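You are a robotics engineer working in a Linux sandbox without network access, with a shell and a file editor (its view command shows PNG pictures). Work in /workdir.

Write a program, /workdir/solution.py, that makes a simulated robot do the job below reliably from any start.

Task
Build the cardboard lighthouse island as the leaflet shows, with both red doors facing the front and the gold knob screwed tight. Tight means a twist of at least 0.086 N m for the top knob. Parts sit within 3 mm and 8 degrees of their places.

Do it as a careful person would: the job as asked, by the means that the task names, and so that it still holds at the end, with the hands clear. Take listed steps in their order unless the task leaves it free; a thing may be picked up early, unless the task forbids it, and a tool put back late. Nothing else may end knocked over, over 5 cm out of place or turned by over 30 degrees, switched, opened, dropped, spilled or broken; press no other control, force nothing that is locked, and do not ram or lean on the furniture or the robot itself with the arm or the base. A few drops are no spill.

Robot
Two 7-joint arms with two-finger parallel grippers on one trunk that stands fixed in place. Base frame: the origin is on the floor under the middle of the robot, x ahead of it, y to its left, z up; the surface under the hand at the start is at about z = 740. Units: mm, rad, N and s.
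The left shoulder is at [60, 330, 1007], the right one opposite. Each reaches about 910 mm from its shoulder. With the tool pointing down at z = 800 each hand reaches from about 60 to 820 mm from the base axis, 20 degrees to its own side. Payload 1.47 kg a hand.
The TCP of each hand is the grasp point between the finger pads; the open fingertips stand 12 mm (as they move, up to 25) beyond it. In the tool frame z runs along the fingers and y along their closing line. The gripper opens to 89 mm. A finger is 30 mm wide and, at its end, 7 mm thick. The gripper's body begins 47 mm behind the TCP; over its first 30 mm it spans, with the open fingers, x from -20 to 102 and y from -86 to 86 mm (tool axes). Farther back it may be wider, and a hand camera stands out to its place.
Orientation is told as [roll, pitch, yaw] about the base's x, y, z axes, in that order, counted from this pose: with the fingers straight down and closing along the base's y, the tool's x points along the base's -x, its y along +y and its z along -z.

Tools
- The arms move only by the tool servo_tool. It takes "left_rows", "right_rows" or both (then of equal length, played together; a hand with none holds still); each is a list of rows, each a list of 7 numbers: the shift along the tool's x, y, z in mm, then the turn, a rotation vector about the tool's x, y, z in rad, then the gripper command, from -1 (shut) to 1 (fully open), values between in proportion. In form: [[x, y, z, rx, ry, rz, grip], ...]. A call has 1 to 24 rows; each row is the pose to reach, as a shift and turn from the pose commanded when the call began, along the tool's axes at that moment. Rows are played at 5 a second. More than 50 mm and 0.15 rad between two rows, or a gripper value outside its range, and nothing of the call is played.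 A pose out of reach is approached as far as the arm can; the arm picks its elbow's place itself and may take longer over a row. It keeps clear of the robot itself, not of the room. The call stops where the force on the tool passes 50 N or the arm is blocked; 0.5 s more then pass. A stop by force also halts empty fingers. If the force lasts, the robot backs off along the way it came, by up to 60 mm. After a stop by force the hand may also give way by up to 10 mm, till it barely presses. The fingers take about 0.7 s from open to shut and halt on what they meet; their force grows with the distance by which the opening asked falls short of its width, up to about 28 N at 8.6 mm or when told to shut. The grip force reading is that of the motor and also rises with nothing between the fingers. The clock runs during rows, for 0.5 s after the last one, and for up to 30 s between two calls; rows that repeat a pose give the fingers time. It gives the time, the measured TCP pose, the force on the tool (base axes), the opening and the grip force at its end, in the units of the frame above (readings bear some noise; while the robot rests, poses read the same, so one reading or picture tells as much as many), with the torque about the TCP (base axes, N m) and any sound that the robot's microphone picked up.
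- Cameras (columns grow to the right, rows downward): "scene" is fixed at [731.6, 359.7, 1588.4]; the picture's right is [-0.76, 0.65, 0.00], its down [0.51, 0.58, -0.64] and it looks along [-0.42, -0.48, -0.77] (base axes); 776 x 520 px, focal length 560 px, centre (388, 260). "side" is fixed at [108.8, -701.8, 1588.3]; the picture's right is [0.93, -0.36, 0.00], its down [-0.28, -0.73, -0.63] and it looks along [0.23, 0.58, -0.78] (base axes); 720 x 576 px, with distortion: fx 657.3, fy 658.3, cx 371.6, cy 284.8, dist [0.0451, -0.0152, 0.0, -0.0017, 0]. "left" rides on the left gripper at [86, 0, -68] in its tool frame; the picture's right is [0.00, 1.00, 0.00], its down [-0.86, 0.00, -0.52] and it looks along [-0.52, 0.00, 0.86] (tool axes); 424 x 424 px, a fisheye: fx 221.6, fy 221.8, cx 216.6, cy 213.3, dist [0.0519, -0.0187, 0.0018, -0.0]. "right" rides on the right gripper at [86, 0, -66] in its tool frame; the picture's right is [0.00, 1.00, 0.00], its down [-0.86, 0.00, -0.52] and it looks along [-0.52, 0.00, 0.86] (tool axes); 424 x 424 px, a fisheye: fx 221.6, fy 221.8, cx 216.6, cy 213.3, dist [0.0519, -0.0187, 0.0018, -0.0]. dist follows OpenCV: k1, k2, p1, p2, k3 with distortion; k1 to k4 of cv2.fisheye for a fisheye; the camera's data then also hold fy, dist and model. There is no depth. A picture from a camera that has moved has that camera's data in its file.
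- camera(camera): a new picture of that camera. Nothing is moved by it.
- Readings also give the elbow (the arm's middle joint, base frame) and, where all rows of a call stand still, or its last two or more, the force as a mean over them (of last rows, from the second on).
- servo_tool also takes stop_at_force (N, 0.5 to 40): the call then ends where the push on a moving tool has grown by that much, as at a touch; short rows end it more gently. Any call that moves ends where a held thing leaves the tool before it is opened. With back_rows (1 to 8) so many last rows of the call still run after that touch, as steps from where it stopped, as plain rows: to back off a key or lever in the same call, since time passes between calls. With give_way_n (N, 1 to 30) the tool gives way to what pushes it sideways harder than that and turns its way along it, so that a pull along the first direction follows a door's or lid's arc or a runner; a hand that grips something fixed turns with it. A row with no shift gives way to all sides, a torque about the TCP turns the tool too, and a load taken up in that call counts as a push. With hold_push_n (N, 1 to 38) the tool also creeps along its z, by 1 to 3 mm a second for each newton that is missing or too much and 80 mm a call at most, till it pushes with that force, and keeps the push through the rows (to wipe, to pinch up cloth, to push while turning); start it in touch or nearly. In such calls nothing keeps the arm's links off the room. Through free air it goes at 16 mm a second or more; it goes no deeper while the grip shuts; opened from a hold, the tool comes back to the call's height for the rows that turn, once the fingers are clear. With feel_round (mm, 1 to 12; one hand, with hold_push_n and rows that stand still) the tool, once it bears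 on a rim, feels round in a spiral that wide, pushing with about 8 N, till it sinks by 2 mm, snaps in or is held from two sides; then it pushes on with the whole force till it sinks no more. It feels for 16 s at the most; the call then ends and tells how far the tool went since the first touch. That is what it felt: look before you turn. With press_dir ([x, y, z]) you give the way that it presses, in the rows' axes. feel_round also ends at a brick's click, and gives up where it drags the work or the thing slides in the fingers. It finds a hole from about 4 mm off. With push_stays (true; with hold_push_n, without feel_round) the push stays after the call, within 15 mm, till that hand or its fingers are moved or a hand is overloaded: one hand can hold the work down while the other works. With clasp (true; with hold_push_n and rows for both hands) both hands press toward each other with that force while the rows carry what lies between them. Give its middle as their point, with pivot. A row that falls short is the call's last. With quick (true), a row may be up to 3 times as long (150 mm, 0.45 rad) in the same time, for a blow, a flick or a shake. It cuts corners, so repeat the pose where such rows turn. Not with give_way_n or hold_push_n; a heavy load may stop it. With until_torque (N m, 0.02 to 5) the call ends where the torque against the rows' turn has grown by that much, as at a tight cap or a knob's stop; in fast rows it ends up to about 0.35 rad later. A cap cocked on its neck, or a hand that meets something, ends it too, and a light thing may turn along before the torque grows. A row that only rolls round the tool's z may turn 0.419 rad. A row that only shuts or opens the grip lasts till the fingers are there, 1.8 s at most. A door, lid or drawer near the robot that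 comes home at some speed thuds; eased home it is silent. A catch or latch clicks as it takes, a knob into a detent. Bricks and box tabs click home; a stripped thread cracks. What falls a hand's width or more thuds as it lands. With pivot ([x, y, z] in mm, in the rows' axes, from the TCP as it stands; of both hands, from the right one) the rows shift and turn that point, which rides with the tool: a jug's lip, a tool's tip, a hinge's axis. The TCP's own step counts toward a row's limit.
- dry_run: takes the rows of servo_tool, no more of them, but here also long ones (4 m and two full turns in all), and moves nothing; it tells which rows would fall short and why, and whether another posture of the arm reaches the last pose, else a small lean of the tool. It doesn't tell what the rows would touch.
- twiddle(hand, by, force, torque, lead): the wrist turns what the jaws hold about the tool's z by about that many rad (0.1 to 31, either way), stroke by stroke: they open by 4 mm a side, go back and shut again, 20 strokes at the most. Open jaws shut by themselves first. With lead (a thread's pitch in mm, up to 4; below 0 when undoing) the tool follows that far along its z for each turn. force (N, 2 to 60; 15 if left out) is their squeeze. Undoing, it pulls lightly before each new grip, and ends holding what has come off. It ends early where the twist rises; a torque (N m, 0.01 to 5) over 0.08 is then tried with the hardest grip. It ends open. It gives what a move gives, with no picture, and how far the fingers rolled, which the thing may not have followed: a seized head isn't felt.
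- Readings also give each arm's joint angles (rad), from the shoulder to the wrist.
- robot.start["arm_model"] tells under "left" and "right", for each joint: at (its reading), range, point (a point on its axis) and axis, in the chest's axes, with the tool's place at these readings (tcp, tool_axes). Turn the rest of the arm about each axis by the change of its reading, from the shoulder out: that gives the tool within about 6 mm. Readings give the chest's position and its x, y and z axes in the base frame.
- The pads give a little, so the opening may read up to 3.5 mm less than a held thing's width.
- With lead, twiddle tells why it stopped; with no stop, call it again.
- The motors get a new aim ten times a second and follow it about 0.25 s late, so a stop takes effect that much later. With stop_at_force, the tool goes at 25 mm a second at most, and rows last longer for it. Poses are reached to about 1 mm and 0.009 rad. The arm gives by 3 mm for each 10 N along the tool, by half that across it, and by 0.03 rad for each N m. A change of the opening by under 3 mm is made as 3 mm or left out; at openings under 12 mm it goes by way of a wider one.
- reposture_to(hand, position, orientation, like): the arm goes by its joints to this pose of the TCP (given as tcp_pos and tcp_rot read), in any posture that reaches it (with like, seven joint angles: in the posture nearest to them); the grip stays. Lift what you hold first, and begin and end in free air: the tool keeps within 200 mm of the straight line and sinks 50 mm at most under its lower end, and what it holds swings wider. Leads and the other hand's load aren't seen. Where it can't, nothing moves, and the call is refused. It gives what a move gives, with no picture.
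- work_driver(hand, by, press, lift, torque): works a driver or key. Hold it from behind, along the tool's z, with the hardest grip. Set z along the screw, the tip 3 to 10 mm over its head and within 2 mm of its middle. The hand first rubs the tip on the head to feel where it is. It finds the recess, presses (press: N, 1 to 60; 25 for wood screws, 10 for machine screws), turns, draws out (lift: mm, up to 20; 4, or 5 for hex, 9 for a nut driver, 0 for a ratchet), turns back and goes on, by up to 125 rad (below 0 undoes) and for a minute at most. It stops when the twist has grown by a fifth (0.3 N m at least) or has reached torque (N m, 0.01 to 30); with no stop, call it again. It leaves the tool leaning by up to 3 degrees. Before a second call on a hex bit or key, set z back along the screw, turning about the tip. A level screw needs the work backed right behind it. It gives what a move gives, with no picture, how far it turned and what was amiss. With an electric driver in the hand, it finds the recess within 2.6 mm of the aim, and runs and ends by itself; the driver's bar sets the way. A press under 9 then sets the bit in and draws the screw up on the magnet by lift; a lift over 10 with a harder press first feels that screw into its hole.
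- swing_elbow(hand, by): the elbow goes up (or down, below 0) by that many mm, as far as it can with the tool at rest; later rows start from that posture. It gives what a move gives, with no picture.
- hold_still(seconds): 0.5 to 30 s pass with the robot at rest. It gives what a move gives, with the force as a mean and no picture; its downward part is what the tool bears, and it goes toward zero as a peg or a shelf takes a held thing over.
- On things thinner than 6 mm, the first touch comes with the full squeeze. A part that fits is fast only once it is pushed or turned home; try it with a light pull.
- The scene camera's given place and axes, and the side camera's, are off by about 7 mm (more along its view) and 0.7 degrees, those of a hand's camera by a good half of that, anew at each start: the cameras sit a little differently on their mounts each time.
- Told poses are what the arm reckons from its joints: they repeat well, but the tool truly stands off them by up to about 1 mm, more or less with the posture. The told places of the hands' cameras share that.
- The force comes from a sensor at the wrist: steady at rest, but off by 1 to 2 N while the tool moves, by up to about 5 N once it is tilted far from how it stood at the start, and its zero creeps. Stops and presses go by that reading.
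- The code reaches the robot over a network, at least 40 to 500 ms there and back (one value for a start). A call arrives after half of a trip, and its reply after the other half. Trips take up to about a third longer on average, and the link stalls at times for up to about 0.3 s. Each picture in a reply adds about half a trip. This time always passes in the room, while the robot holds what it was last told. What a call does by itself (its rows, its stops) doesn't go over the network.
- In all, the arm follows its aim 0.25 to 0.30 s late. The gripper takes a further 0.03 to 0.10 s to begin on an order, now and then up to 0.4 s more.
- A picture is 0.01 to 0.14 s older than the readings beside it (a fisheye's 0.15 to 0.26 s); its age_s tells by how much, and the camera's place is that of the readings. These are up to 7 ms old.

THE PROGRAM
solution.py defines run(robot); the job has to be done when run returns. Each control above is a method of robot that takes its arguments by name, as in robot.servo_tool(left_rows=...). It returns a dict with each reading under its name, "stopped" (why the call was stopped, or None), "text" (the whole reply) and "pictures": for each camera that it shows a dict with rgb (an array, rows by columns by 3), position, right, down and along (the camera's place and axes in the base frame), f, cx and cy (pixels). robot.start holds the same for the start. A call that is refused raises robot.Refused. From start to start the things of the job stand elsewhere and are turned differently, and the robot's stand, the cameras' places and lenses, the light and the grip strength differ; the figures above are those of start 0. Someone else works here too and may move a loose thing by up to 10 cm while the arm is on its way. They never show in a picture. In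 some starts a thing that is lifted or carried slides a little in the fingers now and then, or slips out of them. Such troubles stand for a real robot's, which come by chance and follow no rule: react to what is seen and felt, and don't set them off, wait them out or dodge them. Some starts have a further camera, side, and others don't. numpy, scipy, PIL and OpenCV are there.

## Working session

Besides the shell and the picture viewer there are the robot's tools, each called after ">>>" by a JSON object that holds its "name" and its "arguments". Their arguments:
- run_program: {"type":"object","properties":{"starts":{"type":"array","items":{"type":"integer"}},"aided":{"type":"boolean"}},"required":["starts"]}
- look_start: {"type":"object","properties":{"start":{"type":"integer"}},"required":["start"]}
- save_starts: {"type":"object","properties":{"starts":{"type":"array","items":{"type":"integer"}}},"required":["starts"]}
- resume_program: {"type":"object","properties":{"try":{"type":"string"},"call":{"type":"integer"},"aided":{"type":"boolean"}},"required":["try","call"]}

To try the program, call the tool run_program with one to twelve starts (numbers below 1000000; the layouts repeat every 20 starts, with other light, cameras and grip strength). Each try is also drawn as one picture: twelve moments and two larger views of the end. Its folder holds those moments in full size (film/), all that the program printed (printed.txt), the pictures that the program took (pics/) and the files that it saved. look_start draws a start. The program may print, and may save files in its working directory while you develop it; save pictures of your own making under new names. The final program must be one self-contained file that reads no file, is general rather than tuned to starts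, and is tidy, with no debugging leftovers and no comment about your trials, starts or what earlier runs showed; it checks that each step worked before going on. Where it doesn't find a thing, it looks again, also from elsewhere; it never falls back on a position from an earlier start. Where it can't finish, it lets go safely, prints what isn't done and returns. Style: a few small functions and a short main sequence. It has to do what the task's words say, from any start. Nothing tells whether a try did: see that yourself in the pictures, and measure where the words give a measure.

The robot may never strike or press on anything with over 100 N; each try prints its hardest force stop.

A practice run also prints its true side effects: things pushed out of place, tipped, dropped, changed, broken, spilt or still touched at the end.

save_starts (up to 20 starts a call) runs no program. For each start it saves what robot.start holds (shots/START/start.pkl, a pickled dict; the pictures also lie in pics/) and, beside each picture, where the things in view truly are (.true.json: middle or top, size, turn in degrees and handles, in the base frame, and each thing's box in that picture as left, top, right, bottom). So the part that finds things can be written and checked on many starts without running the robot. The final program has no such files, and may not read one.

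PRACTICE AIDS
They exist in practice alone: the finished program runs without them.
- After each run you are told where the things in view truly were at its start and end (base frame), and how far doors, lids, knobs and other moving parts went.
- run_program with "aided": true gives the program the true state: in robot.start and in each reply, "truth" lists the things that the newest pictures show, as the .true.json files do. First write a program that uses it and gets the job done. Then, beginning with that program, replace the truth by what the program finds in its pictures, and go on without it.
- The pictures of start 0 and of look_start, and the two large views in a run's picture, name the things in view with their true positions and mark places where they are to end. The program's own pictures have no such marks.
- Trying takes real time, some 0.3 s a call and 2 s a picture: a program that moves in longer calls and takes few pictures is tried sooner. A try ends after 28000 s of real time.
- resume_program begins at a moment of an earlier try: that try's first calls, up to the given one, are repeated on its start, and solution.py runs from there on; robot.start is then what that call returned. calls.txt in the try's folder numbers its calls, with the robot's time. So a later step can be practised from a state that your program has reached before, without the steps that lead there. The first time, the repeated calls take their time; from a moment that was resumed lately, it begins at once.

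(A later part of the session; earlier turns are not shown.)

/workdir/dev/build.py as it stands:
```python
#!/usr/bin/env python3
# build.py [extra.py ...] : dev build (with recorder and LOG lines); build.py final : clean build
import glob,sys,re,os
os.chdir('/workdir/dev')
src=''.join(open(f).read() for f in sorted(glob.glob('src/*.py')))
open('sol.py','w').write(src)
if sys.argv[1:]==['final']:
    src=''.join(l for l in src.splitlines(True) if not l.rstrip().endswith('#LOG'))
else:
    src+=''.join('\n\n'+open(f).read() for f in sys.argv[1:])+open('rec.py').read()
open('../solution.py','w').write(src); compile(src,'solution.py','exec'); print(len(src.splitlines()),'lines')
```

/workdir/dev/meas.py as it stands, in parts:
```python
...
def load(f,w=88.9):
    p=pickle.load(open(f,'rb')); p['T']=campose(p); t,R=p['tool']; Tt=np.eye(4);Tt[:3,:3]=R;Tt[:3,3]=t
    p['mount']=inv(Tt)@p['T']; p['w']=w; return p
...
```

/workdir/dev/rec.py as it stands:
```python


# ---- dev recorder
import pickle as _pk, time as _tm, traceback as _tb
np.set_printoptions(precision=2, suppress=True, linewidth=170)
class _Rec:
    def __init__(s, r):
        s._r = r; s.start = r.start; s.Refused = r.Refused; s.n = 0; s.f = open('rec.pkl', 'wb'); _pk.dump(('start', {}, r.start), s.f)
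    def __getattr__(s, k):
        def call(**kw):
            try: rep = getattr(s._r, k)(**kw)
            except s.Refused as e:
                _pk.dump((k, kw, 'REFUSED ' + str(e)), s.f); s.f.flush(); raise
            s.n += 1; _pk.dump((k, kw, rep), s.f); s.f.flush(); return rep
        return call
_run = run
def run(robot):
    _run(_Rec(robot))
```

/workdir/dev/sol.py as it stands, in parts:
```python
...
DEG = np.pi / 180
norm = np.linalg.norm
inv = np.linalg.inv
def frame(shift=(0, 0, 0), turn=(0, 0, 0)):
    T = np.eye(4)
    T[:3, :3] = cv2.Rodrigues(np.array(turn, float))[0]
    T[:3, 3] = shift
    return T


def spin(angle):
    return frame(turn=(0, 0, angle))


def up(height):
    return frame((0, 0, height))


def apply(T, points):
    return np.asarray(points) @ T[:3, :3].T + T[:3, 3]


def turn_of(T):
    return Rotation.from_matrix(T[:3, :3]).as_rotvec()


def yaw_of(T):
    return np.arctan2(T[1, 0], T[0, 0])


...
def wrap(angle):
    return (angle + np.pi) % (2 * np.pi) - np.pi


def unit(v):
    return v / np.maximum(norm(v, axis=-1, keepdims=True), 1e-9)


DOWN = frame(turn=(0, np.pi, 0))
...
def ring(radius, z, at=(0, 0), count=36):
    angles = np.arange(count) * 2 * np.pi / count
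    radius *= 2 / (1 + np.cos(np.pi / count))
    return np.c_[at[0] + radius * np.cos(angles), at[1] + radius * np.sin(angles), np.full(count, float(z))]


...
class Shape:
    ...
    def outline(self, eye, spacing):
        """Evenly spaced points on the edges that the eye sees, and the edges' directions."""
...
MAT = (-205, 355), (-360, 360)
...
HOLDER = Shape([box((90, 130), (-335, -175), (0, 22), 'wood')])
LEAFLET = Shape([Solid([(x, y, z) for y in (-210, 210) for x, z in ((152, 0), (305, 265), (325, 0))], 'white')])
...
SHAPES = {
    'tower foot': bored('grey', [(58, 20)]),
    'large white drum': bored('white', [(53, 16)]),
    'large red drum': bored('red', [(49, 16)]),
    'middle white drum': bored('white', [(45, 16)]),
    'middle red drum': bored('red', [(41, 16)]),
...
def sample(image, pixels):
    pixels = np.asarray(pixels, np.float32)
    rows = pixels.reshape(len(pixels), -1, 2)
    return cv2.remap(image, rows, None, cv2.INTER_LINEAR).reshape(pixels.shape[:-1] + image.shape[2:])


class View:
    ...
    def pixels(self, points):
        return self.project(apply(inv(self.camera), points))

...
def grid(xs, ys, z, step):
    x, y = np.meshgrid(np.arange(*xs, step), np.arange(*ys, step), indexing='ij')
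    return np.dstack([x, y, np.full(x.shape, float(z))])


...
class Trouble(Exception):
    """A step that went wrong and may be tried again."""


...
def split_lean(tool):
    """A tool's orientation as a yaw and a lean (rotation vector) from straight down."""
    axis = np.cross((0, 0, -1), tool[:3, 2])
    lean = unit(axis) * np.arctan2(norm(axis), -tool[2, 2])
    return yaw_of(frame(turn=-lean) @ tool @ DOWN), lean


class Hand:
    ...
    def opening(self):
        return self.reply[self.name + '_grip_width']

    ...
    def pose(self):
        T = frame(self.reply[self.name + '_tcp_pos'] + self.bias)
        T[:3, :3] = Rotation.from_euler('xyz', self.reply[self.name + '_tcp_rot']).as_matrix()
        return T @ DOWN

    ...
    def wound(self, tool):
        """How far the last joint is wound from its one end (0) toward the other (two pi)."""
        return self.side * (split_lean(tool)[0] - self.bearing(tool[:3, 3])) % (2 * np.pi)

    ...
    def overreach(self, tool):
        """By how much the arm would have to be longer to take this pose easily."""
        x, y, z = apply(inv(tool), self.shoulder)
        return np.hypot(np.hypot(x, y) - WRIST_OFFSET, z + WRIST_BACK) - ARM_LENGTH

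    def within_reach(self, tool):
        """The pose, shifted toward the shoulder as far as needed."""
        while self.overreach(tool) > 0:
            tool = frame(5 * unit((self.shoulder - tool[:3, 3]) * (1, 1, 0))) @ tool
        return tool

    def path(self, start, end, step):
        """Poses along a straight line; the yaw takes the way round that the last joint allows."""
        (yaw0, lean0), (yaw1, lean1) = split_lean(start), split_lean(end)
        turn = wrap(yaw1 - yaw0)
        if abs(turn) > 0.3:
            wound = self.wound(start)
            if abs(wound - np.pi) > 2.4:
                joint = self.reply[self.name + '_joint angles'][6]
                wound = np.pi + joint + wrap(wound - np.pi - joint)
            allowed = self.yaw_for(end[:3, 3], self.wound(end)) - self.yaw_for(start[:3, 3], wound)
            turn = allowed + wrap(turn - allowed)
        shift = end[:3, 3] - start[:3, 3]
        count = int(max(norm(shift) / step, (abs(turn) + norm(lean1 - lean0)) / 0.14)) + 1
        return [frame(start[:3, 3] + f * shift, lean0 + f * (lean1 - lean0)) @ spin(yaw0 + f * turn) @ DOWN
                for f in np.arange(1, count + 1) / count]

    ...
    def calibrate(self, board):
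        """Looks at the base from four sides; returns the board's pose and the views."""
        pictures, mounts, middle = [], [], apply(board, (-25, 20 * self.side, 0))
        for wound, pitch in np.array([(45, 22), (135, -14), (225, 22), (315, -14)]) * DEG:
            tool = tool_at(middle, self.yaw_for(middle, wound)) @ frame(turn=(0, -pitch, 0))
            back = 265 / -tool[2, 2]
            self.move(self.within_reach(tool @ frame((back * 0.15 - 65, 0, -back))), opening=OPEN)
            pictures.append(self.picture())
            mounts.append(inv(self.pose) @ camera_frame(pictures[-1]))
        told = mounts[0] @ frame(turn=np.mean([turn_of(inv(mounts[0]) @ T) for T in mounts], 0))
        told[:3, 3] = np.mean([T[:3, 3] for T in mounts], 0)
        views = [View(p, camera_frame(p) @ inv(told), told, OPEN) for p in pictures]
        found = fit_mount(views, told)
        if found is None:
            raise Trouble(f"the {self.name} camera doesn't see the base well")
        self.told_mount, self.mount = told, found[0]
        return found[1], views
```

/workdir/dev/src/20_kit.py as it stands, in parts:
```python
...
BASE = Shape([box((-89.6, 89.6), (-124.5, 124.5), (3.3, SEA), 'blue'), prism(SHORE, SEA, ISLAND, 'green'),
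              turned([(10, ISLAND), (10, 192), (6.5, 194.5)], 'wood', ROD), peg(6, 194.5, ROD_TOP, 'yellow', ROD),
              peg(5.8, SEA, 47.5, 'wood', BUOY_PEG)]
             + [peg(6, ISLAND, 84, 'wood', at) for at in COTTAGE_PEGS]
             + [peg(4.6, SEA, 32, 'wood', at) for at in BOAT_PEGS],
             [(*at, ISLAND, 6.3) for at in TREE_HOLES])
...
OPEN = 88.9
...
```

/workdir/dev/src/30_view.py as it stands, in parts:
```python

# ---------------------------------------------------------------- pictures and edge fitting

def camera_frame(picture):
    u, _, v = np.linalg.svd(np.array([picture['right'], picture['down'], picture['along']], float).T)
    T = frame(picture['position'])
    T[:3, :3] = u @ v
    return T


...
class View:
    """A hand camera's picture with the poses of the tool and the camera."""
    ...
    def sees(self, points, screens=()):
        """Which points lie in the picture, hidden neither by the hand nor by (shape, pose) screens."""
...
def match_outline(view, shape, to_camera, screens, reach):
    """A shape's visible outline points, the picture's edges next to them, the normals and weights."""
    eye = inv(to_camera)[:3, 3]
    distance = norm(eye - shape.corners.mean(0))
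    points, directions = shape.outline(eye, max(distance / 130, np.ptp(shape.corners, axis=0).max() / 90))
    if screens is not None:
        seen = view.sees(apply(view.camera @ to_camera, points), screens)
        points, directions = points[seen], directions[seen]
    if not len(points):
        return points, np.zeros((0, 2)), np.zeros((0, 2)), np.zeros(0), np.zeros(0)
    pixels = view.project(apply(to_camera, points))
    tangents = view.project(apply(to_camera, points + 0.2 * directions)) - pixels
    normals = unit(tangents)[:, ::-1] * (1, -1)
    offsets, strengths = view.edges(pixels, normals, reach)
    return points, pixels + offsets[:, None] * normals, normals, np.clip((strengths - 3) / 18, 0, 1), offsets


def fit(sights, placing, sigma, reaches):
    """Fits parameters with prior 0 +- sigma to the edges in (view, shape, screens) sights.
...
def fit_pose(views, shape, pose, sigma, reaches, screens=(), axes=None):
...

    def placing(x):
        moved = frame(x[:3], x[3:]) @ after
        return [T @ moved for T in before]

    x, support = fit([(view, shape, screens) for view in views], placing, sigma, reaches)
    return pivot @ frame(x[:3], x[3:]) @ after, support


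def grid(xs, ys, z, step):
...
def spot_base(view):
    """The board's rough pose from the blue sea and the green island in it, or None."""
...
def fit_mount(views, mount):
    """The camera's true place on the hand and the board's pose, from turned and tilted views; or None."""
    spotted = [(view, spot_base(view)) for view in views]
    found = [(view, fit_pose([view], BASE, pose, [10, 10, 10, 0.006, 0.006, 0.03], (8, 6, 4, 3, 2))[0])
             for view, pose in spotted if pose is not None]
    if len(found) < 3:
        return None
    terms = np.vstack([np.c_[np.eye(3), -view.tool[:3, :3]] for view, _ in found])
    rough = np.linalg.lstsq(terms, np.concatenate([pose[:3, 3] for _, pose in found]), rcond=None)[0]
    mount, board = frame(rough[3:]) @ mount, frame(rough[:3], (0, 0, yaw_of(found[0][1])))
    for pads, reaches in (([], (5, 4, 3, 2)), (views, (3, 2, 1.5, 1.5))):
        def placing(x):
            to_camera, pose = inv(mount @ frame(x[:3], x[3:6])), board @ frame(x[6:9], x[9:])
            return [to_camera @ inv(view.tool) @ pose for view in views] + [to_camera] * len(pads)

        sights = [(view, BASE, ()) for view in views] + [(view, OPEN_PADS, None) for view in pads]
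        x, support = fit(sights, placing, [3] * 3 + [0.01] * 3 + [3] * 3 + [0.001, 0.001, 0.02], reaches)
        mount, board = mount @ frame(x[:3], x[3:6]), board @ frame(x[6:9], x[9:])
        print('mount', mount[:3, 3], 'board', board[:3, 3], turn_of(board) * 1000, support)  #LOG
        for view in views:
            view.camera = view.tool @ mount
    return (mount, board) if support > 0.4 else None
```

View /workdir/v/a.png

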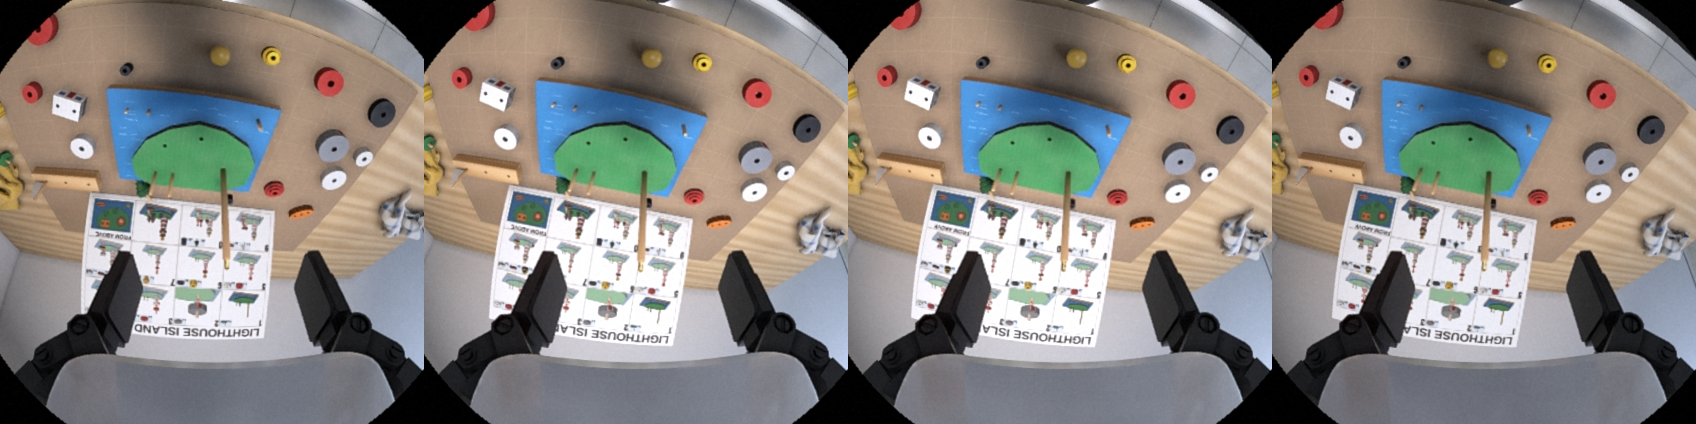

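```bash
cd /workdir/dev; python3 - <<'E'
s=open('src/30_view.py').read()
i=s.index('    for pads, reaches in')
s=s[:i]+'''
    def placing(x):
        return [inv(view.tool @ mount @ frame(x[:3], x[3:6])) @ board @ frame(x[6:9], x[9:]) for view in views]

    sigma = [3, 3, 3, 0.01, 0.01, 0.01, 3, 3, 3, 0.001, 0.001, 0.02]
    x, support = fit([(view, BASE, ()) for view in views], placing, sigma, (5, 4, 3, 2, 1.5, 1.5))
    return (mount @ frame(x[:3], x[3:6]), board @ frame(x[6:9], x[9:])) if support > 0.5 else None
'''
s=s.replace('''    if screens is not None:
        seen = view.sees(apply(view.camera @ to_camera, points), screens)
        points, directions = points[seen], directions[seen]
''','''    seen = view.sees(apply(view.camera @ to_camera, points), screens)
    points, directions = points[seen], directions[seen]
''')
open('src/30_view.py','w').write(s)
s=open('src/20_kit.py').read()
s=s[:s.index('OPEN_PADS')]
open('src/20_kit.py','w').write(s)
E
cat > src/50_hand.py <<'E'


# ---------------------------------------------------------------- moving a hand

ARM_LENGTH, WRIST_BACK, WRIST_OFFSET = 632, 247, 76


class Trouble(Exception):
    """A step that went wrong and may be tried again."""


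def tool_at(position, yaw):
    return frame(position, (0, 0, yaw)) @ DOWN


def split_lean(tool):
    """A tool's orientation as a yaw and a lean (rotation vector) from straight down."""
    axis = np.cross((0, 0, -1), tool[:3, 2])
    lean = unit(axis) * np.arctan2(norm(axis), -tool[2, 2])
    return yaw_of(frame(turn=-lean) @ tool @ DOWN), lean


class Hand:
    def __init__(self, robot, name):
        self.robot, self.name, self.side = robot, name, 1 if name == 'left' else -1
        self.shoulder = np.array([60, 330 * self.side, 1007])
        self.reply, self.bias, self.asked = robot.start, np.zeros(3), OPEN
        self.told_mount = self.mount = inv(self.pose) @ camera_frame(robot.start['pictures'][name])

    @property
    def opening(self):
        return self.reply[self.name + '_grip_width']

    @property
    def pose(self):
        T = frame(self.reply[self.name + '_tcp_pos'] + self.bias)
        T[:3, :3] = Rotation.from_euler('xyz', self.reply[self.name + '_tcp_rot']).as_matrix()
        return T @ DOWN

    def bearing(self, position):
        return np.arctan2(position[1] - self.shoulder[1], position[0] - self.shoulder[0])

    def wound(self, tool):
        """How far the last joint is wound from its one end (0) toward the other (two pi)."""
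        return self.side * (split_lean(tool)[0] - self.bearing(tool[:3, 3])) % (2 * np.pi)

    def yaw_for(self, position, wound):
        return self.bearing(position) + self.side * wound

    def upright_at(self, position, wound):
        return tool_at(position, self.yaw_for(position, wound))

    def overreach(self, tool):
        """By how much the arm would have to be longer to take this pose easily."""
        x, y, z = apply(inv(tool), self.shoulder)
        return np.hypot(np.hypot(x, y) - WRIST_OFFSET, z + WRIST_BACK) - ARM_LENGTH

    def within_reach(self, tool):
        """The pose, shifted toward the shoulder as far as needed."""
        while self.overreach(tool) > 0:
            tool = frame(5 * unit((self.shoulder - tool[:3, 3]) * (1, 1, 0))) @ tool
        return tool

    def path(self, start, end, step):
        """Poses along a straight line; the yaw takes the way round that the last joint allows."""
        (yaw0, lean0), (yaw1, lean1) = split_lean(start), split_lean(end)
        turn = self.yaw_for(end[:3, 3], self.wound(end)) - self.yaw_for(start[:3, 3], self.wound(start))
        shift = end[:3, 3] - start[:3, 3]
        if norm(shift) < 150 and abs(wrap(turn)) < 0.1:
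            turn = wrap(turn)
        count = int(max(norm(shift) / step, (abs(turn) + norm(lean1 - lean0)) / 0.14)) + 1
        return [frame(start[:3, 3] + f * shift, lean0 + f * (lean1 - lean0)) @ spin(yaw0 + f * turn) @ DOWN
                for f in np.arange(1, count + 1) / count]

    def is_at(self, tool):
        miss = inv(tool) @ self.pose
        return norm(miss[:3, 3]) < 4 and norm(turn_of(miss)) < 0.04

    def play(self, poses, **options):
        """Goes through the poses; tells whether it got to the last."""
        start, grip = self.pose, float(np.clip(2 * self.asked / OPEN - 1, -1, 1))
        for i in range(0, len(poses), 22):
            steps = [inv(start) @ pose for pose in poses[i:i + 22]]
            rows = [[*map(float, T[:3, 3]), *map(float, turn_of(T)), grip] for T in steps]
            self.reply = self.robot.servo_tool(**{self.name + '_rows': rows}, **options)
            start = start @ steps[-1]
            if self.reply['stopped'] or i + 22 < len(poses) and not self.is_at(start):
                return False
        return self.is_at(start)

    def go(self, *waypoints, step=45, **options):
        poses = [self.pose]
        for waypoint in waypoints:
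            poses += self.path(poses[-1], waypoint, step)
        return self.play(poses[1:] + poses[-1:], **options)

    def move(self, *waypoints, step=45):
        if not self.go(*waypoints, step=step):
            raise Trouble(f"the {self.name} hand didn't arrive ({self.reply['stopped'] or 'out of reach'})")

    def reposture(self, tool):
        """Goes to a pose by the joints, into the usual elbow-up posture."""
        usual = [0.3 - self.side * self.bearing(tool[:3, 3]), -0.4, -0.25, 1.7, -0.1, 1.2, self.wound(tool) - np.pi]
        angles = Rotation.from_matrix((tool @ DOWN)[:3, :3]).as_euler('xyz')
        try:
            self.reply = self.robot.reposture_to(hand=self.name, position=tool[:3, 3].tolist(),
                                                 orientation=angles.tolist(), like=list(map(float, usual)))
        except self.robot.Refused as refusal:
            raise Trouble(str(refusal))

    def park(self):
        self.reposture(self.upright_at((280, 430 * self.side, 1090), np.pi))

    def picture(self):
        return self.robot.camera(camera=self.name)['pictures'][self.name]

    def look(self):
        picture = self.picture()
        tool = camera_frame(picture) @ inv(self.told_mount)
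        self.bias = self.bias + tool[:3, 3] - self.pose[:3, 3]
        return View(picture, tool, self.mount, self.opening)

    def calibrate(self, board):
        """Looks at the base from four sides; returns the board's pose and the views."""
        pictures, mounts, middle = [], [], apply(board, (-25, 20 * self.side, 0))
        for wound, pitch in np.array([(45, 22), (135, -14), (225, 22), (315, -14)]) * DEG:
            tool = self.upright_at(middle, wound) @ frame(turn=(0, -pitch, 0))
            back = 265 / -tool[2, 2]
            self.move(self.within_reach(tool @ frame((back * 0.15 - 65, 0, -back))))
            pictures.append(self.picture())
            mounts.append(inv(self.pose) @ camera_frame(pictures[-1]))
        told = mounts[0] @ frame(turn=np.mean([turn_of(inv(mounts[0]) @ T) for T in mounts], 0))
        told[:3, 3] = np.mean([T[:3, 3] for T in mounts], 0)
        tools = [camera_frame(p) @ inv(told) for p in pictures]
        found = fit_mount([View(p, tool, told, OPEN) for p, tool in zip(pictures, tools)], told)
        if found is None:
            raise Trouble(f"the {self.name} camera doesn't see the base well")
        self.told_mount, self.mount = told, found[0]
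        return found[1], [View(p, tool, self.mount, OPEN) for p, tool in zip(pictures, tools)]
E
cat > t_survey.py <<'E'
def run(robot):
    import pickle
    hands=[Hand(robot,'left'),Hand(robot,'right')]
    b=None
    for h in hands:
        b=b if b is not None else spot_base(View(robot.start['pictures'][h.name],h.pose,h.mount,OPEN))
    for h in hands:
        T=h.pose; T[2,3]=max(T[2,3],1080); h.go(h.within_reach(T)); h.park()
    out={}
    for h in hands:
        s=h.side
        try:
            board,views=h.calibrate(b)
            b=board; print(h.name,board[:3,3],turn_of(board)*1000,h.mount[:3,3])
            for p,w in (((-110,190*s,250),270),((-40,330*s,250),200),((90,300*s,250),120),((40,280*s,250),40)):
                p=apply(b,p); h.move(h.within_reach(h.upright_at(p,w*DEG))); views.append(h.look())
        except Trouble as e:
            print(e,h.reply[h.name+'_joint angles']); h.park(); continue
        out[h.name]=(board,[(dict(v.lens,rgb=v.rgb.astype(np.uint8)),v.tool,h.mount) for v in views]); h.park()
    pickle.dump(out,open('survey.pkl','wb'))
E
python3 build.py t_survey.py
```

```text
581 lines
```

>>> {"name": "run_program", "arguments": {"starts": [11,14,19]}}

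```text
start 11: the program ran to its end; ended at 78 s after 40 calls; force stops 0; side effects: none; picture: runs/012_start11/film.png
truly, at the start (base frame, mm): tower foot middle [418.0, 287.0, 759.0], turned -99.0 degrees; large white drum middle [490.0, 335.0, 757.0], turned -90.0 degrees; large red drum middle [279.0, -180.0, 757.0], turned -57.0 degrees; middle white drum middle [490.0, -145.0, 757.0], turned -90.0 degrees; middle red drum middle [315.0, 225.0, 757.0], turned 90.0 degrees; small white drum middle [422.0, 367.0, 757.0], turned -13.0 degrees; small red drum middle [380.0, -221.0, 757.0], turned -138.0 degrees; gallery disc middle [328.0, 347.0, 755.0], turned 135.0 degrees; lantern drum middle [409.0, -328.0, 755.0], turned 32.0 degrees; tower roof middle [551.0, 226.0, 757.0], turned 77.0 degrees; cottage middle [405.0, -150.0, 761.0], turned -110.0 degrees; cottage roof middle [290.0, -323.0, 755.0], turned -105.0 degrees; chimney pot middle [593.0, 141.0, 757.0], turned -81.0 degrees; chimney pot middle [350.0, -52.0, 757.0], turned -86.0 degrees; fir tree middle [584.0, -34.0, 765.0], turned 14.0 degrees; fir tree middle [529.0, -371.0, 756.0], turned -5.0 degrees
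truly, at the end (base frame, mm): tower foot middle [418.0, 287.0, 759.0], turned -99.0 degrees; large white drum middle [490.0, 335.0, 757.0], turned -90.0 degrees; large red drum middle [279.0, -180.0, 757.0], turned -57.0 degrees; middle white drum middle [490.0, -145.0, 757.0], turned -90.0 degrees; middle red drum middle [315.0, 225.0, 757.0], turned 90.0 degrees; small white drum middle [422.0, 367.0, 757.0], turned -13.0 degrees; small red drum middle [380.0, -221.0, 757.0], turned -138.0 degrees; gallery disc middle [328.0, 347.0, 755.0], turned 135.0 degrees; lantern drum middle [409.0, -328.0, 755.0], turned 32.0 degrees; tower roof middle [551.0, 226.0, 757.0], turned 77.0 degrees; cottage middle [405.0, -150.0, 761.0], turned -110.0 degrees; cottage roof middle [290.0, -323.0, 755.0], turned -105.0 degrees; chimney pot middle [593.0, 141.0, 757.0], turned -81.0 degrees; chimney pot middle [350.0, -52.0, 757.0], turned -86.0 degrees; fir tree middle [584.0, -34.0, 765.0], turned 14.0 degrees; fir tree middle [529.0, -371.0, 756.0], turned -5.0 degrees
left [465.25  45.39 748.71] [-0.5  -1.27  2.42] [ 87.72  -1.79 -71.16]
right [464.85  45.74 749.22] [ 2.12 -0.85 10.24] [ 79.1   -0.77 -62.53]

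start 14: the program ran to its end; ended at 80 s after 40 calls; force stops 0; side effects: none; picture: runs/012_start14/film.png
truly, at the start (base frame, mm): tower foot middle [505.0, 140.0, 759.0], turned -20.0 degrees; large white drum middle [622.0, 114.0, 757.0], turned 87.0 degrees; large red drum middle [374.0, -232.0, 757.0], turned -99.0 degrees; middle white drum middle [607.0, -231.0, 757.0], turned 43.0 degrees; middle red drum middle [420.0, 135.0, 757.0], turned -90.0 degrees; small white drum middle [400.0, 69.0, 757.0], turned 50.0 degrees; small red drum middle [582.0, -420.0, 756.0], turned -13.0 degrees; gallery disc middle [413.0, 209.0, 755.0], turned -173.0 degrees; lantern drum middle [546.0, -340.0, 759.0], turned -7.0 degrees; tower roof middle [519.0, 272.0, 757.0], turned -163.0 degrees; cottage middle [467.0, -278.0, 761.0], turned 161.0 degrees; cottage roof middle [508.0, -406.0, 757.0], turned -7.0 degrees; chimney pot middle [567.0, 179.0, 757.0], turned 48.0 degrees; chimney pot middle [420.0, -145.0, 757.0], turned -90.0 degrees; fir tree middle [675.0, -250.0, 783.0], turned -90.0 degrees; fir tree middle [626.0, -352.0, 777.0], turned 106.0 degrees
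truly, at the end (base frame, mm): tower foot middle [505.0, 140.0, 759.0], turned -20.0 degrees; large white drum middle [622.0, 114.0, 757.0], turned 87.0 degrees; large red drum middle [374.0, -232.0, 757.0], turned -99.0 degrees; middle white drum middle [607.0, -231.0, 757.0], turned 43.0 degrees; middle red drum middle [420.0, 135.0, 757.0], turned -90.0 degrees; small white drum middle [400.0, 69.0, 757.0], turned 50.0 degrees; small red drum middle [582.0, -420.0, 756.0], turned -13.0 degrees; gallery disc middle [413.0, 209.0, 755.0], turned -173.0 degrees; lantern drum middle [546.0, -340.0, 759.0], turned -7.0 degrees; tower roof middle [519.0, 272.0, 757.0], turned -163.0 degrees; cottage middle [467.0, -278.0, 761.0], turned 161.0 degrees; cottage roof middle [508.0, -406.0, 757.0], turned -7.0 degrees; chimney pot middle [567.0, 179.0, 757.0], turned 48.0 degrees; chimney pot middle [420.0, -145.0, 757.0], turned -90.0 degrees; fir tree middle [675.0, -250.0, 783.0], turned -90.0 degrees; fir tree middle [626.0, -352.0, 777.0], turned 106.0 degrees
left [565.42 -54.27 747.65] [2.04 0.78 8.74] [ 83.79   0.63 -65.75]
right [564.23 -54.85 748.96] [1.19 0.29 3.87] [ 85.49   1.71 -66.46]

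start 19: the program ran to its end; ended at 80 s after 40 calls; force stops 0; side effects: none; picture: runs/012_start19/film.png
truly, at the start (base frame, mm): tower foot middle [455.0, 190.0, 759.0], turned -20.0 degrees; large white drum middle [603.0, 334.0, 757.0], turned 63.0 degrees; large red drum middle [392.0, -243.0, 757.0], turned -53.0 degrees; middle white drum middle [540.0, -195.0, 757.0], turned -90.0 degrees; middle red drum middle [358.0, 147.0, 757.0], turned -14.0 degrees; small white drum middle [619.0, 258.0, 757.0], turned 91.0 degrees; small red drum middle [681.0, -290.0, 757.0], turned -14.0 degrees; gallery disc middle [347.0, 250.0, 755.0], turned 16.0 degrees; lantern drum middle [495.0, -373.0, 756.0], turned -44.0 degrees; tower roof middle [540.0, 185.0, 757.0], turned -90.0 degrees; cottage middle [470.0, -181.0, 761.0], turned 26.0 degrees; cottage roof middle [366.0, -344.0, 757.0], turned 117.0 degrees; chimney pot middle [465.0, 331.0, 757.0], turned 7.0 degrees; chimney pot middle [389.0, -72.0, 757.0], turned -138.0 degrees; fir tree middle [625.0, -200.0, 783.0], turned -90.0 degrees; fir tree middle [476.0, -314.0, 777.0], turned -15.0 degrees
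truly, at the end (base frame, mm): tower foot middle [455.0, 190.0, 759.0], turned -20.0 degrees; large white drum middle [603.0, 334.0, 757.0], turned 63.0 degrees; large red drum middle [392.0, -243.0, 757.0], turned -53.0 degrees; middle white drum middle [540.0, -195.0, 757.0], turned -90.0 degrees; middle red drum middle [358.0, 147.0, 757.0], turned -14.0 degrees; small white drum middle [619.0, 258.0, 757.0], turned 91.0 degrees; small red drum middle [681.0, -290.0, 757.0], turned -14.0 degrees; gallery disc middle [347.0, 250.0, 755.0], turned 16.0 degrees; lantern drum middle [495.0, -373.0, 756.0], turned -44.0 degrees; tower roof middle [540.0, 185.0, 757.0], turned -90.0 degrees; cottage middle [470.0, -181.0, 761.0], turned 26.0 degrees; cottage roof middle [366.0, -344.0, 757.0], turned 117.0 degrees; chimney pot middle [465.0, 331.0, 757.0], turned 7.0 degrees; chimney pot middle [389.0, -72.0, 757.0], turned -138.0 degrees; fir tree middle [625.0, -200.0, 783.0], turned -90.0 degrees; fir tree middle [476.0, -314.0, 777.0], turned -15.0 degrees
left [514.82  -5.61 748.14] [-1.76  0.69  5.28] [ 89.87   0.53 -68.85]
right [514.81  -5.53 748.74] [-0.94 -0.12 -0.08] [ 83.2    0.9  -70.03]
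```

```bash
cd /workdir/dev; cat > dv.py <<'E'
# dev helpers
import sys,pickle,json,glob,time; sys.path.insert(0,'/workdir/dev')
from sol import *
np.set_printoptions(precision=2,suppress=True,linewidth=190)
def truth(s):
    out={}
    for f in glob.glob(f'/workdir/shots/{s%20}/pics/*.true.json'):
        for t in json.load(open(f))['things']: out[(t['name'],tuple(t['centre']))]=t
    return list(out.values())
SURV={0:'010',10:'010',12:'010',1:'011',3:'011',4:'011',11:'012',14:'012',19:'012'}
def survey(s):
    import os
    c=f'/tmp/surv{s}.pkl'
    if not os.path.exists(c):
        d=pickle.load(open(f'/workdir/runs/{SURV[s]}_start{s}/survey.pkl','rb')); o=[]
        for n,(board,l) in d.items():
            mount=l[0][2]
            if SURV[s]=='010': mount=up(board[2,3]-749)@mount; board=up(749-board[2,3])@board
            views=[View(p,t,mount,OPEN) for p,t,_ in l]
            pl=lambda x:[inv(v.tool@mount@frame(x[:3],x[3:6]))@board@frame(x[6:9],x[9:]) for v in views]
            x,sup=fit([(v,BASE,()) for v in views],pl,[3,3,3,.01,.01,.01,3,3,.1 if SURV[s]=='010' else 3,.001,.001,.02],(4,3,2,1.5,1.5))
            mount=mount@frame(x[:3],x[3:6]); board=board@frame(x[6:9],x[9:]); print(s,n,board[:3,3],turn_of(board)*1000,round(sup,2))
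            o+=[(p,t,mount) for p,t,_ in l]
        pickle.dump((board,o),open(c,'wb'))
    board,o=pickle.load(open(c,'rb'))
    return board,[View(p,t,m,OPEN) for p,t,m in o]
def records(run):
    f=open(f'/workdir/runs/{run}/rec.pkl','rb'); o=[]
    while True:
        try: o.append(pickle.load(f))
        except EOFError: return o
def overlay(view,items,z=3,centre=None,size=120):
    im=cv2.resize(view.rgb.clip(0,255).astype(np.uint8)[:,:,::-1],None,fx=z,fy=z,interpolation=cv2.INTER_CUBIC)
    for sh,T in items:
        pts,_=sh.outline(apply(inv(T),view.camera[:3,3]),max(1.2,norm(T[:3,3]-view.camera[:3,3])/90))
        for u in (view.pixels(apply(T,pts))+.5)*z-.5: cv2.circle(im,tuple(np.round(u).astype(int)),1 if z>3 else 0,(255,0,255),-1)
    if centre is not None:
        c=np.clip(view.pixels(np.array([centre]))[0].astype(int),size//2,424-size//2)*z; h=size*z//2; im=im[c[1]-h:c[1]+h,c[0]-h:c[0]+h]
    return im
def sheet(f,ims,n):
    ims=list(ims)
    while len(ims)%n: ims.append(ims[0]*0)
    cv2.imwrite(f,np.vstack([np.hstack(ims[i:i+n]) for i in range(0,len(ims),n)]))
E
cat > /tmp/a.py <<'E'
import sys; sys.path.insert(0,'/workdir/dev')
from dv import *
import collections
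D=collections.defaultdict(list)
for s in SURV:
    board,views=survey(s)
    for v in views:
        g=apply(board,grid(*MAT,0,12).reshape(-1,3)); ok=v.sees(g,[(BASE,board),(LEAFLET,board),(HOLDER,board)])
        L=np.log(v.rgb+4); ref=np.median(sample(L,v.pixels(g[ok])),0)
        def add(n,p):
            p=p[v.sees(p,[(BASE,board),(LEAFLET,board)])]
            if len(p): D[n].append(sample(L,v.pixels(p))-ref)
        add('mat',g[ok][::3]); add('holder',apply(board,grid((95,126),(-330,-180),22,12).reshape(-1,3)))
        add('table',apply(board,np.vstack([grid((-190,300),(365,420),-9,25).reshape(-1,3),grid((-190,100),(-440,-365),-9,25).reshape(-1,3)])))
        for t in truth(s):
            if t['tilt']: continue
            n=t['name']; sh=SHAPES[n]; c=np.array(t['centre']); h=t['size'][2]
            if n=='cottage' or n=='cottage roof': p=ring(4,h/2,count=8)
            elif n=='fir tree': p=ring(13,4,count=8)
            elif n=='tower roof': p=ring(15,4,count=8)
            else: p=ring((t['size'][0]/2+sh.holes[0][3]/2)/2,h/2,count=8)
            add(sh.solids[-1].colour+('*' if n in('chimney pot','cottage') else ''),p+c)
        D['ref'].append(ref[None])
im=np.full((900,1800,3),255,np.uint8); cols={'mat':(90,120,160),'table':(120,200,230),'holder':(200,200,0),'red':(0,0,255),'orange':(0,140,255),'yellow':(0,220,220),'green':(0,160,0),'white':(255,100,100),'white*':(255,0,255),'grey':(128,128,128),'black':(0,0,0),'black*':(80,0,80)}
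for n in cols:
    d=np.vstack(D[n]); f=np.c_[d[:,0]-d[:,1],d[:,1]-d[:,2],d.mean(1)]
    print(f'{n:8}',len(d),*[np.percentile(f[:,i],[2,15,50,85,98]) for i in range(3)])
    for a,b,c in f[:4000]:
        cv2.circle(im,(int(400+a*280),int(600-b*280)),1,cols[n],-1); cv2.circle(im,(int(1300+(a+b)*200),int(350-c*220)),1,cols[n],-1)
print(np.percentile(np.exp(np.vstack(D['ref']))-4,[2,50,98],axis=0))
cv2.imwrite('/workdir/v/a.png',im)
E
python3 /tmp/a.py
```

```text
0 left [ 414.1  -104.75  749.  ] [-2.41 -0.16 -3.76] 0.71
0 right [ 415.17 -104.25  749.  ] [ 1.59 -2.14  1.24] 0.86
10 left [ 414.4  -104.78  749.  ] [-0.82  1.21  1.01] 0.77
10 right [ 414.18 -104.72  749.  ] [-1.89  1.96  2.65] 0.85
12 left [ 516.56 -154.36  749.01] [-1.23 -1.58  2.65] 0.84
12 right [ 515.46 -155.05  749.  ] [ 1.12 -2.05  0.91] 0.86
1 left [ 616.56 -105.25  748.59] [-1.01 -3.98 -1.2 ] 0.77
1 right [ 614.85 -104.68  749.58] [ 2.31 -3.91  3.2 ] 0.74
3 left [465.44 -54.08 748.82] [ 1.57 -2.25 -1.11] 0.81
3 right [465.36 -55.54 749.34] [-0.2  -0.34 -2.6 ] 0.83
4 left [515.29  -6.39 748.89] [-4.27  0.19 -2.08] 0.78
4 right [515.04  -4.82 748.67] [ 0.81 -0.58  0.86] 0.84
11 left [465.19  45.37 748.65] [-1.21 -0.54 -0.73] 0.82
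11 right [464.97  45.63 748.73] [ 3.35 -0.56  3.36] 0.71
14 left [565.05 -54.83 747.67] [ 1.73  0.77 -2.48] 0.78
14 right [564.31 -54.89 748.85] [ 1.39 -0.28  2.55] 0.82
19 left [514.73  -5.77 748.26] [-2.26  1.35 -0.23] 0.84
19 right [514.85  -5.52 748.68] [-0.95 -0.81 -0.44] 0.87
mat      50186 [-0.19 -0.04 -0.01  0.01  0.73] [-0.23 -0.05 -0.    0.02  0.38] [-0.91 -0.29 -0.    0.12  0.46]
table    6276 [-0.15 -0.04 -0.02  0.01  0.15] [-0.12  0.    0.04  0.08  0.32] [-0.58 -0.13  0.11  0.27  0.42]
holder   3131 [-0.76 -0.05  0.02  0.05  0.08] [-0.06  0.06  0.11  0.15  0.29] [-0.97 -0.08  0.23  0.38  0.55]
red      2766 [0.42 0.71 0.8  0.86 0.95] [-0.19 -0.16 -0.13 -0.1  -0.04] [-0.97 -0.57 -0.33 -0.23 -0.12]
orange   574 [0.23 0.32 0.37 0.4  0.41] [0.27 0.41 0.49 0.53 0.57] [-0.66 -0.26 -0.11  0.06  0.25]
yellow   453 [-0.15 -0.02  0.01  0.02  0.04] [0.32 0.59 0.77 0.88 0.95] [-0.55 -0.28  0.02  0.12  0.52]
green    834 [-0.97 -0.77 -0.66 -0.49 -0.24] [0.13 0.19 0.24 0.29 0.4 ] [-1.54 -0.97 -0.65 -0.42 -0.25]
white    2224 [-0.2  -0.18 -0.16 -0.15 -0.13] [-0.23 -0.2  -0.17 -0.13 -0.09] [0.07 0.38 0.53 0.6  0.67]
white*   819 [-0.19 -0.18 -0.16 -0.15 -0.13] [-0.22 -0.2  -0.18 -0.13 -0.09] [0.2  0.41 0.53 0.61 0.69]
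grey     867 [-0.24 -0.21 -0.19 -0.18 -0.17] [-0.3  -0.26 -0.24 -0.23 -0.22] [-0.34 -0.03  0.14  0.21  0.27]
black    680 [-0.25 -0.22 -0.19 -0.17 -0.13] [-0.34 -0.3  -0.27 -0.24 -0.19] [-1.17 -0.91 -0.71 -0.6  -0.52]
black*   1443 [-0.2  -0.16 -0.09 -0.04 -0.02] [-0.26 -0.23 -0.16 -0.08 -0.02] [-1.23 -0.91 -0.67 -0.42 -0.17]
[[123.   106.44  90.85]
 [152.79 130.55 113.8 ]
 [198.04 169.78 149.13]]
```

View /workdir/v/a.png

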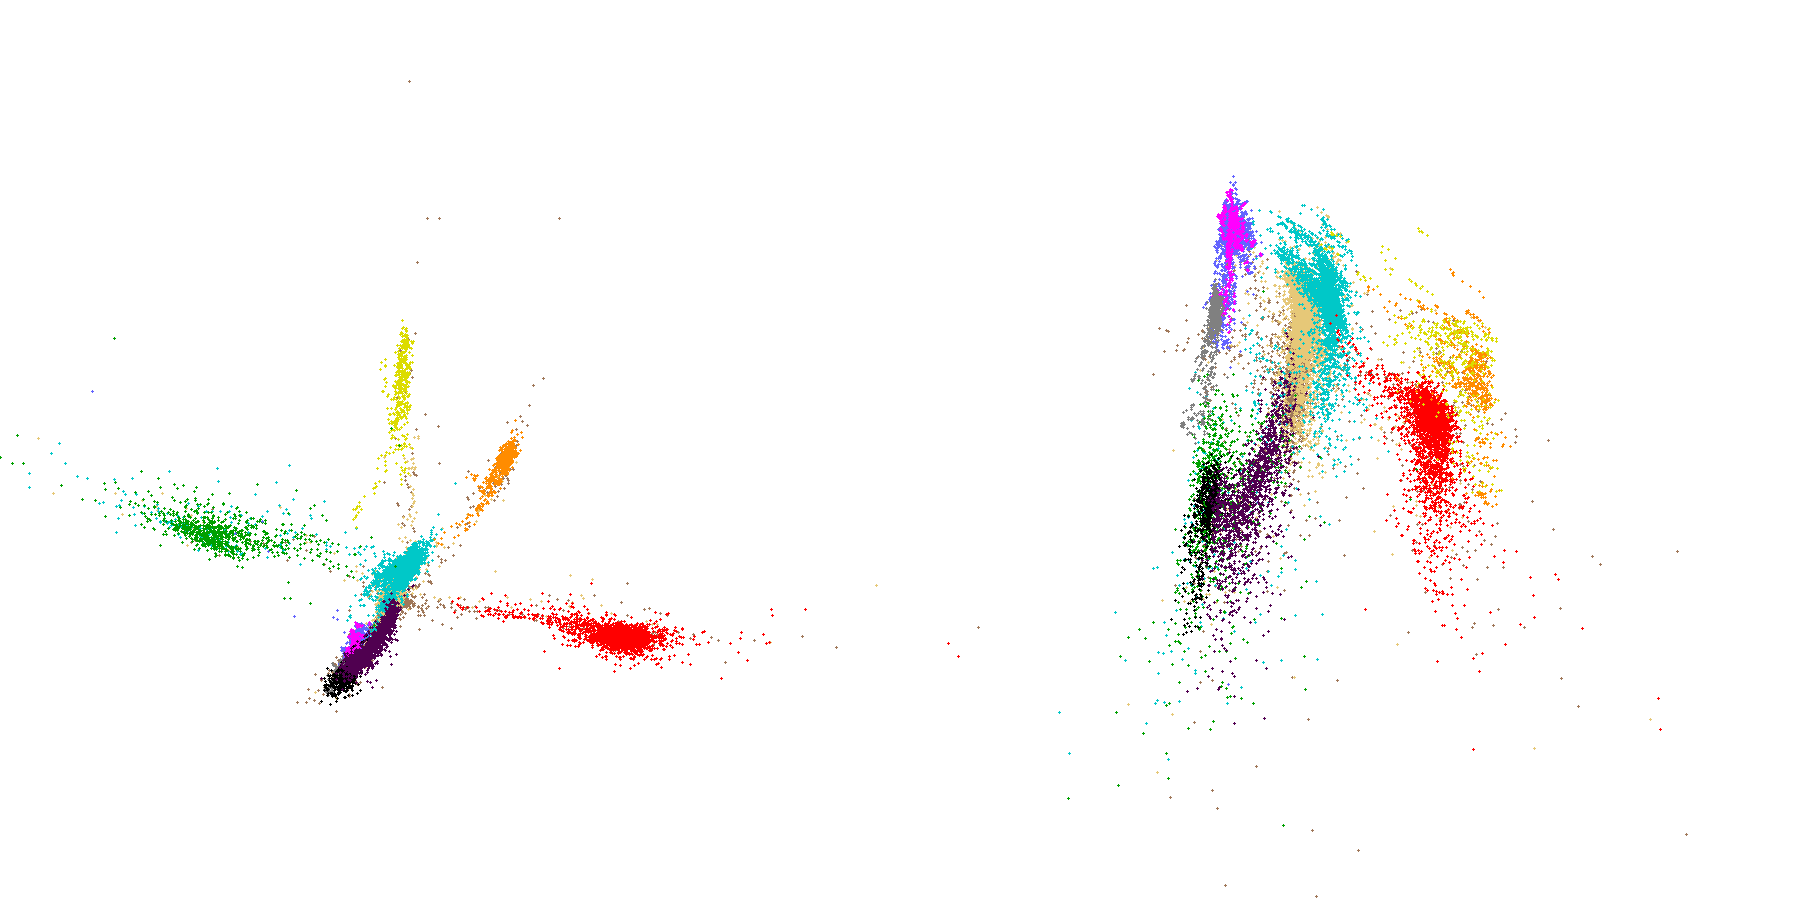

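```bash
cd /workdir/dev; cat > /tmp/a.py <<'E'
import sys; sys.path.insert(0,'/workdir/dev')
from dv import *
class R: pass
o=[]
for s in range(60):
    r=R(); r.start=pickle.load(open(f'/workdir/shots/{s}/start.pkl','rb'))
    vs=[]
    for n in ('left','right'):
        h=Hand(r,n); vs.append(View(r.start['pictures'][n],h.pose,h.mount,OPEN))
    board=[b for b in map(spot_base,vs) if b is not None][0]
    for v in vs:
        g=apply(board,grid(*MAT,0,12).reshape(-1,3)); ok=v.sees(g,[(BASE,board),(LEAFLET,board),(HOLDER,board)])
        L=np.log(v.rgb+4); d=sample(L,v.pixels(g[ok])); ref=np.median(np.c_[d[:,0]-d[:,1],d[:,1]-d[:,2],d.mean(1)],0)
        L=np.log(cv2.GaussianBlur(v.rgb,(0,0),0.8)+4); F=np.dstack([L[...,0]-L[...,1],L[...,1]-L[...,2],L.mean(2)])[::3,::3].reshape(-1,3)
        m=np.array([.17,.17,5.])
        for rad in (.12,.08): m=np.median(F[(norm(F[:,:2]-m[:2],axis=1)<rad)&(F[:,2]>4)],0)
        o.append(np.r_[ref,m-ref])
print(np.percentile(o,[0,5,25,50,75,95,100],axis=0))
E
python3 /tmp/a.py
```

```text
[[ 0.    0.05  4.4  -0.02 -0.   -0.17]
 [ 0.11  0.09  4.56 -0.01  0.   -0.02]
 [ 0.13  0.12  4.85 -0.01  0.    0.  ]
 [ 0.16  0.14  5.   -0.    0.01  0.03]
 [ 0.18  0.16  5.11 -0.    0.01  0.06]
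 [ 0.21  0.2   5.25  0.    0.03  0.12]
 [ 0.24  0.24  5.34  0.02  0.1   0.29]]
```

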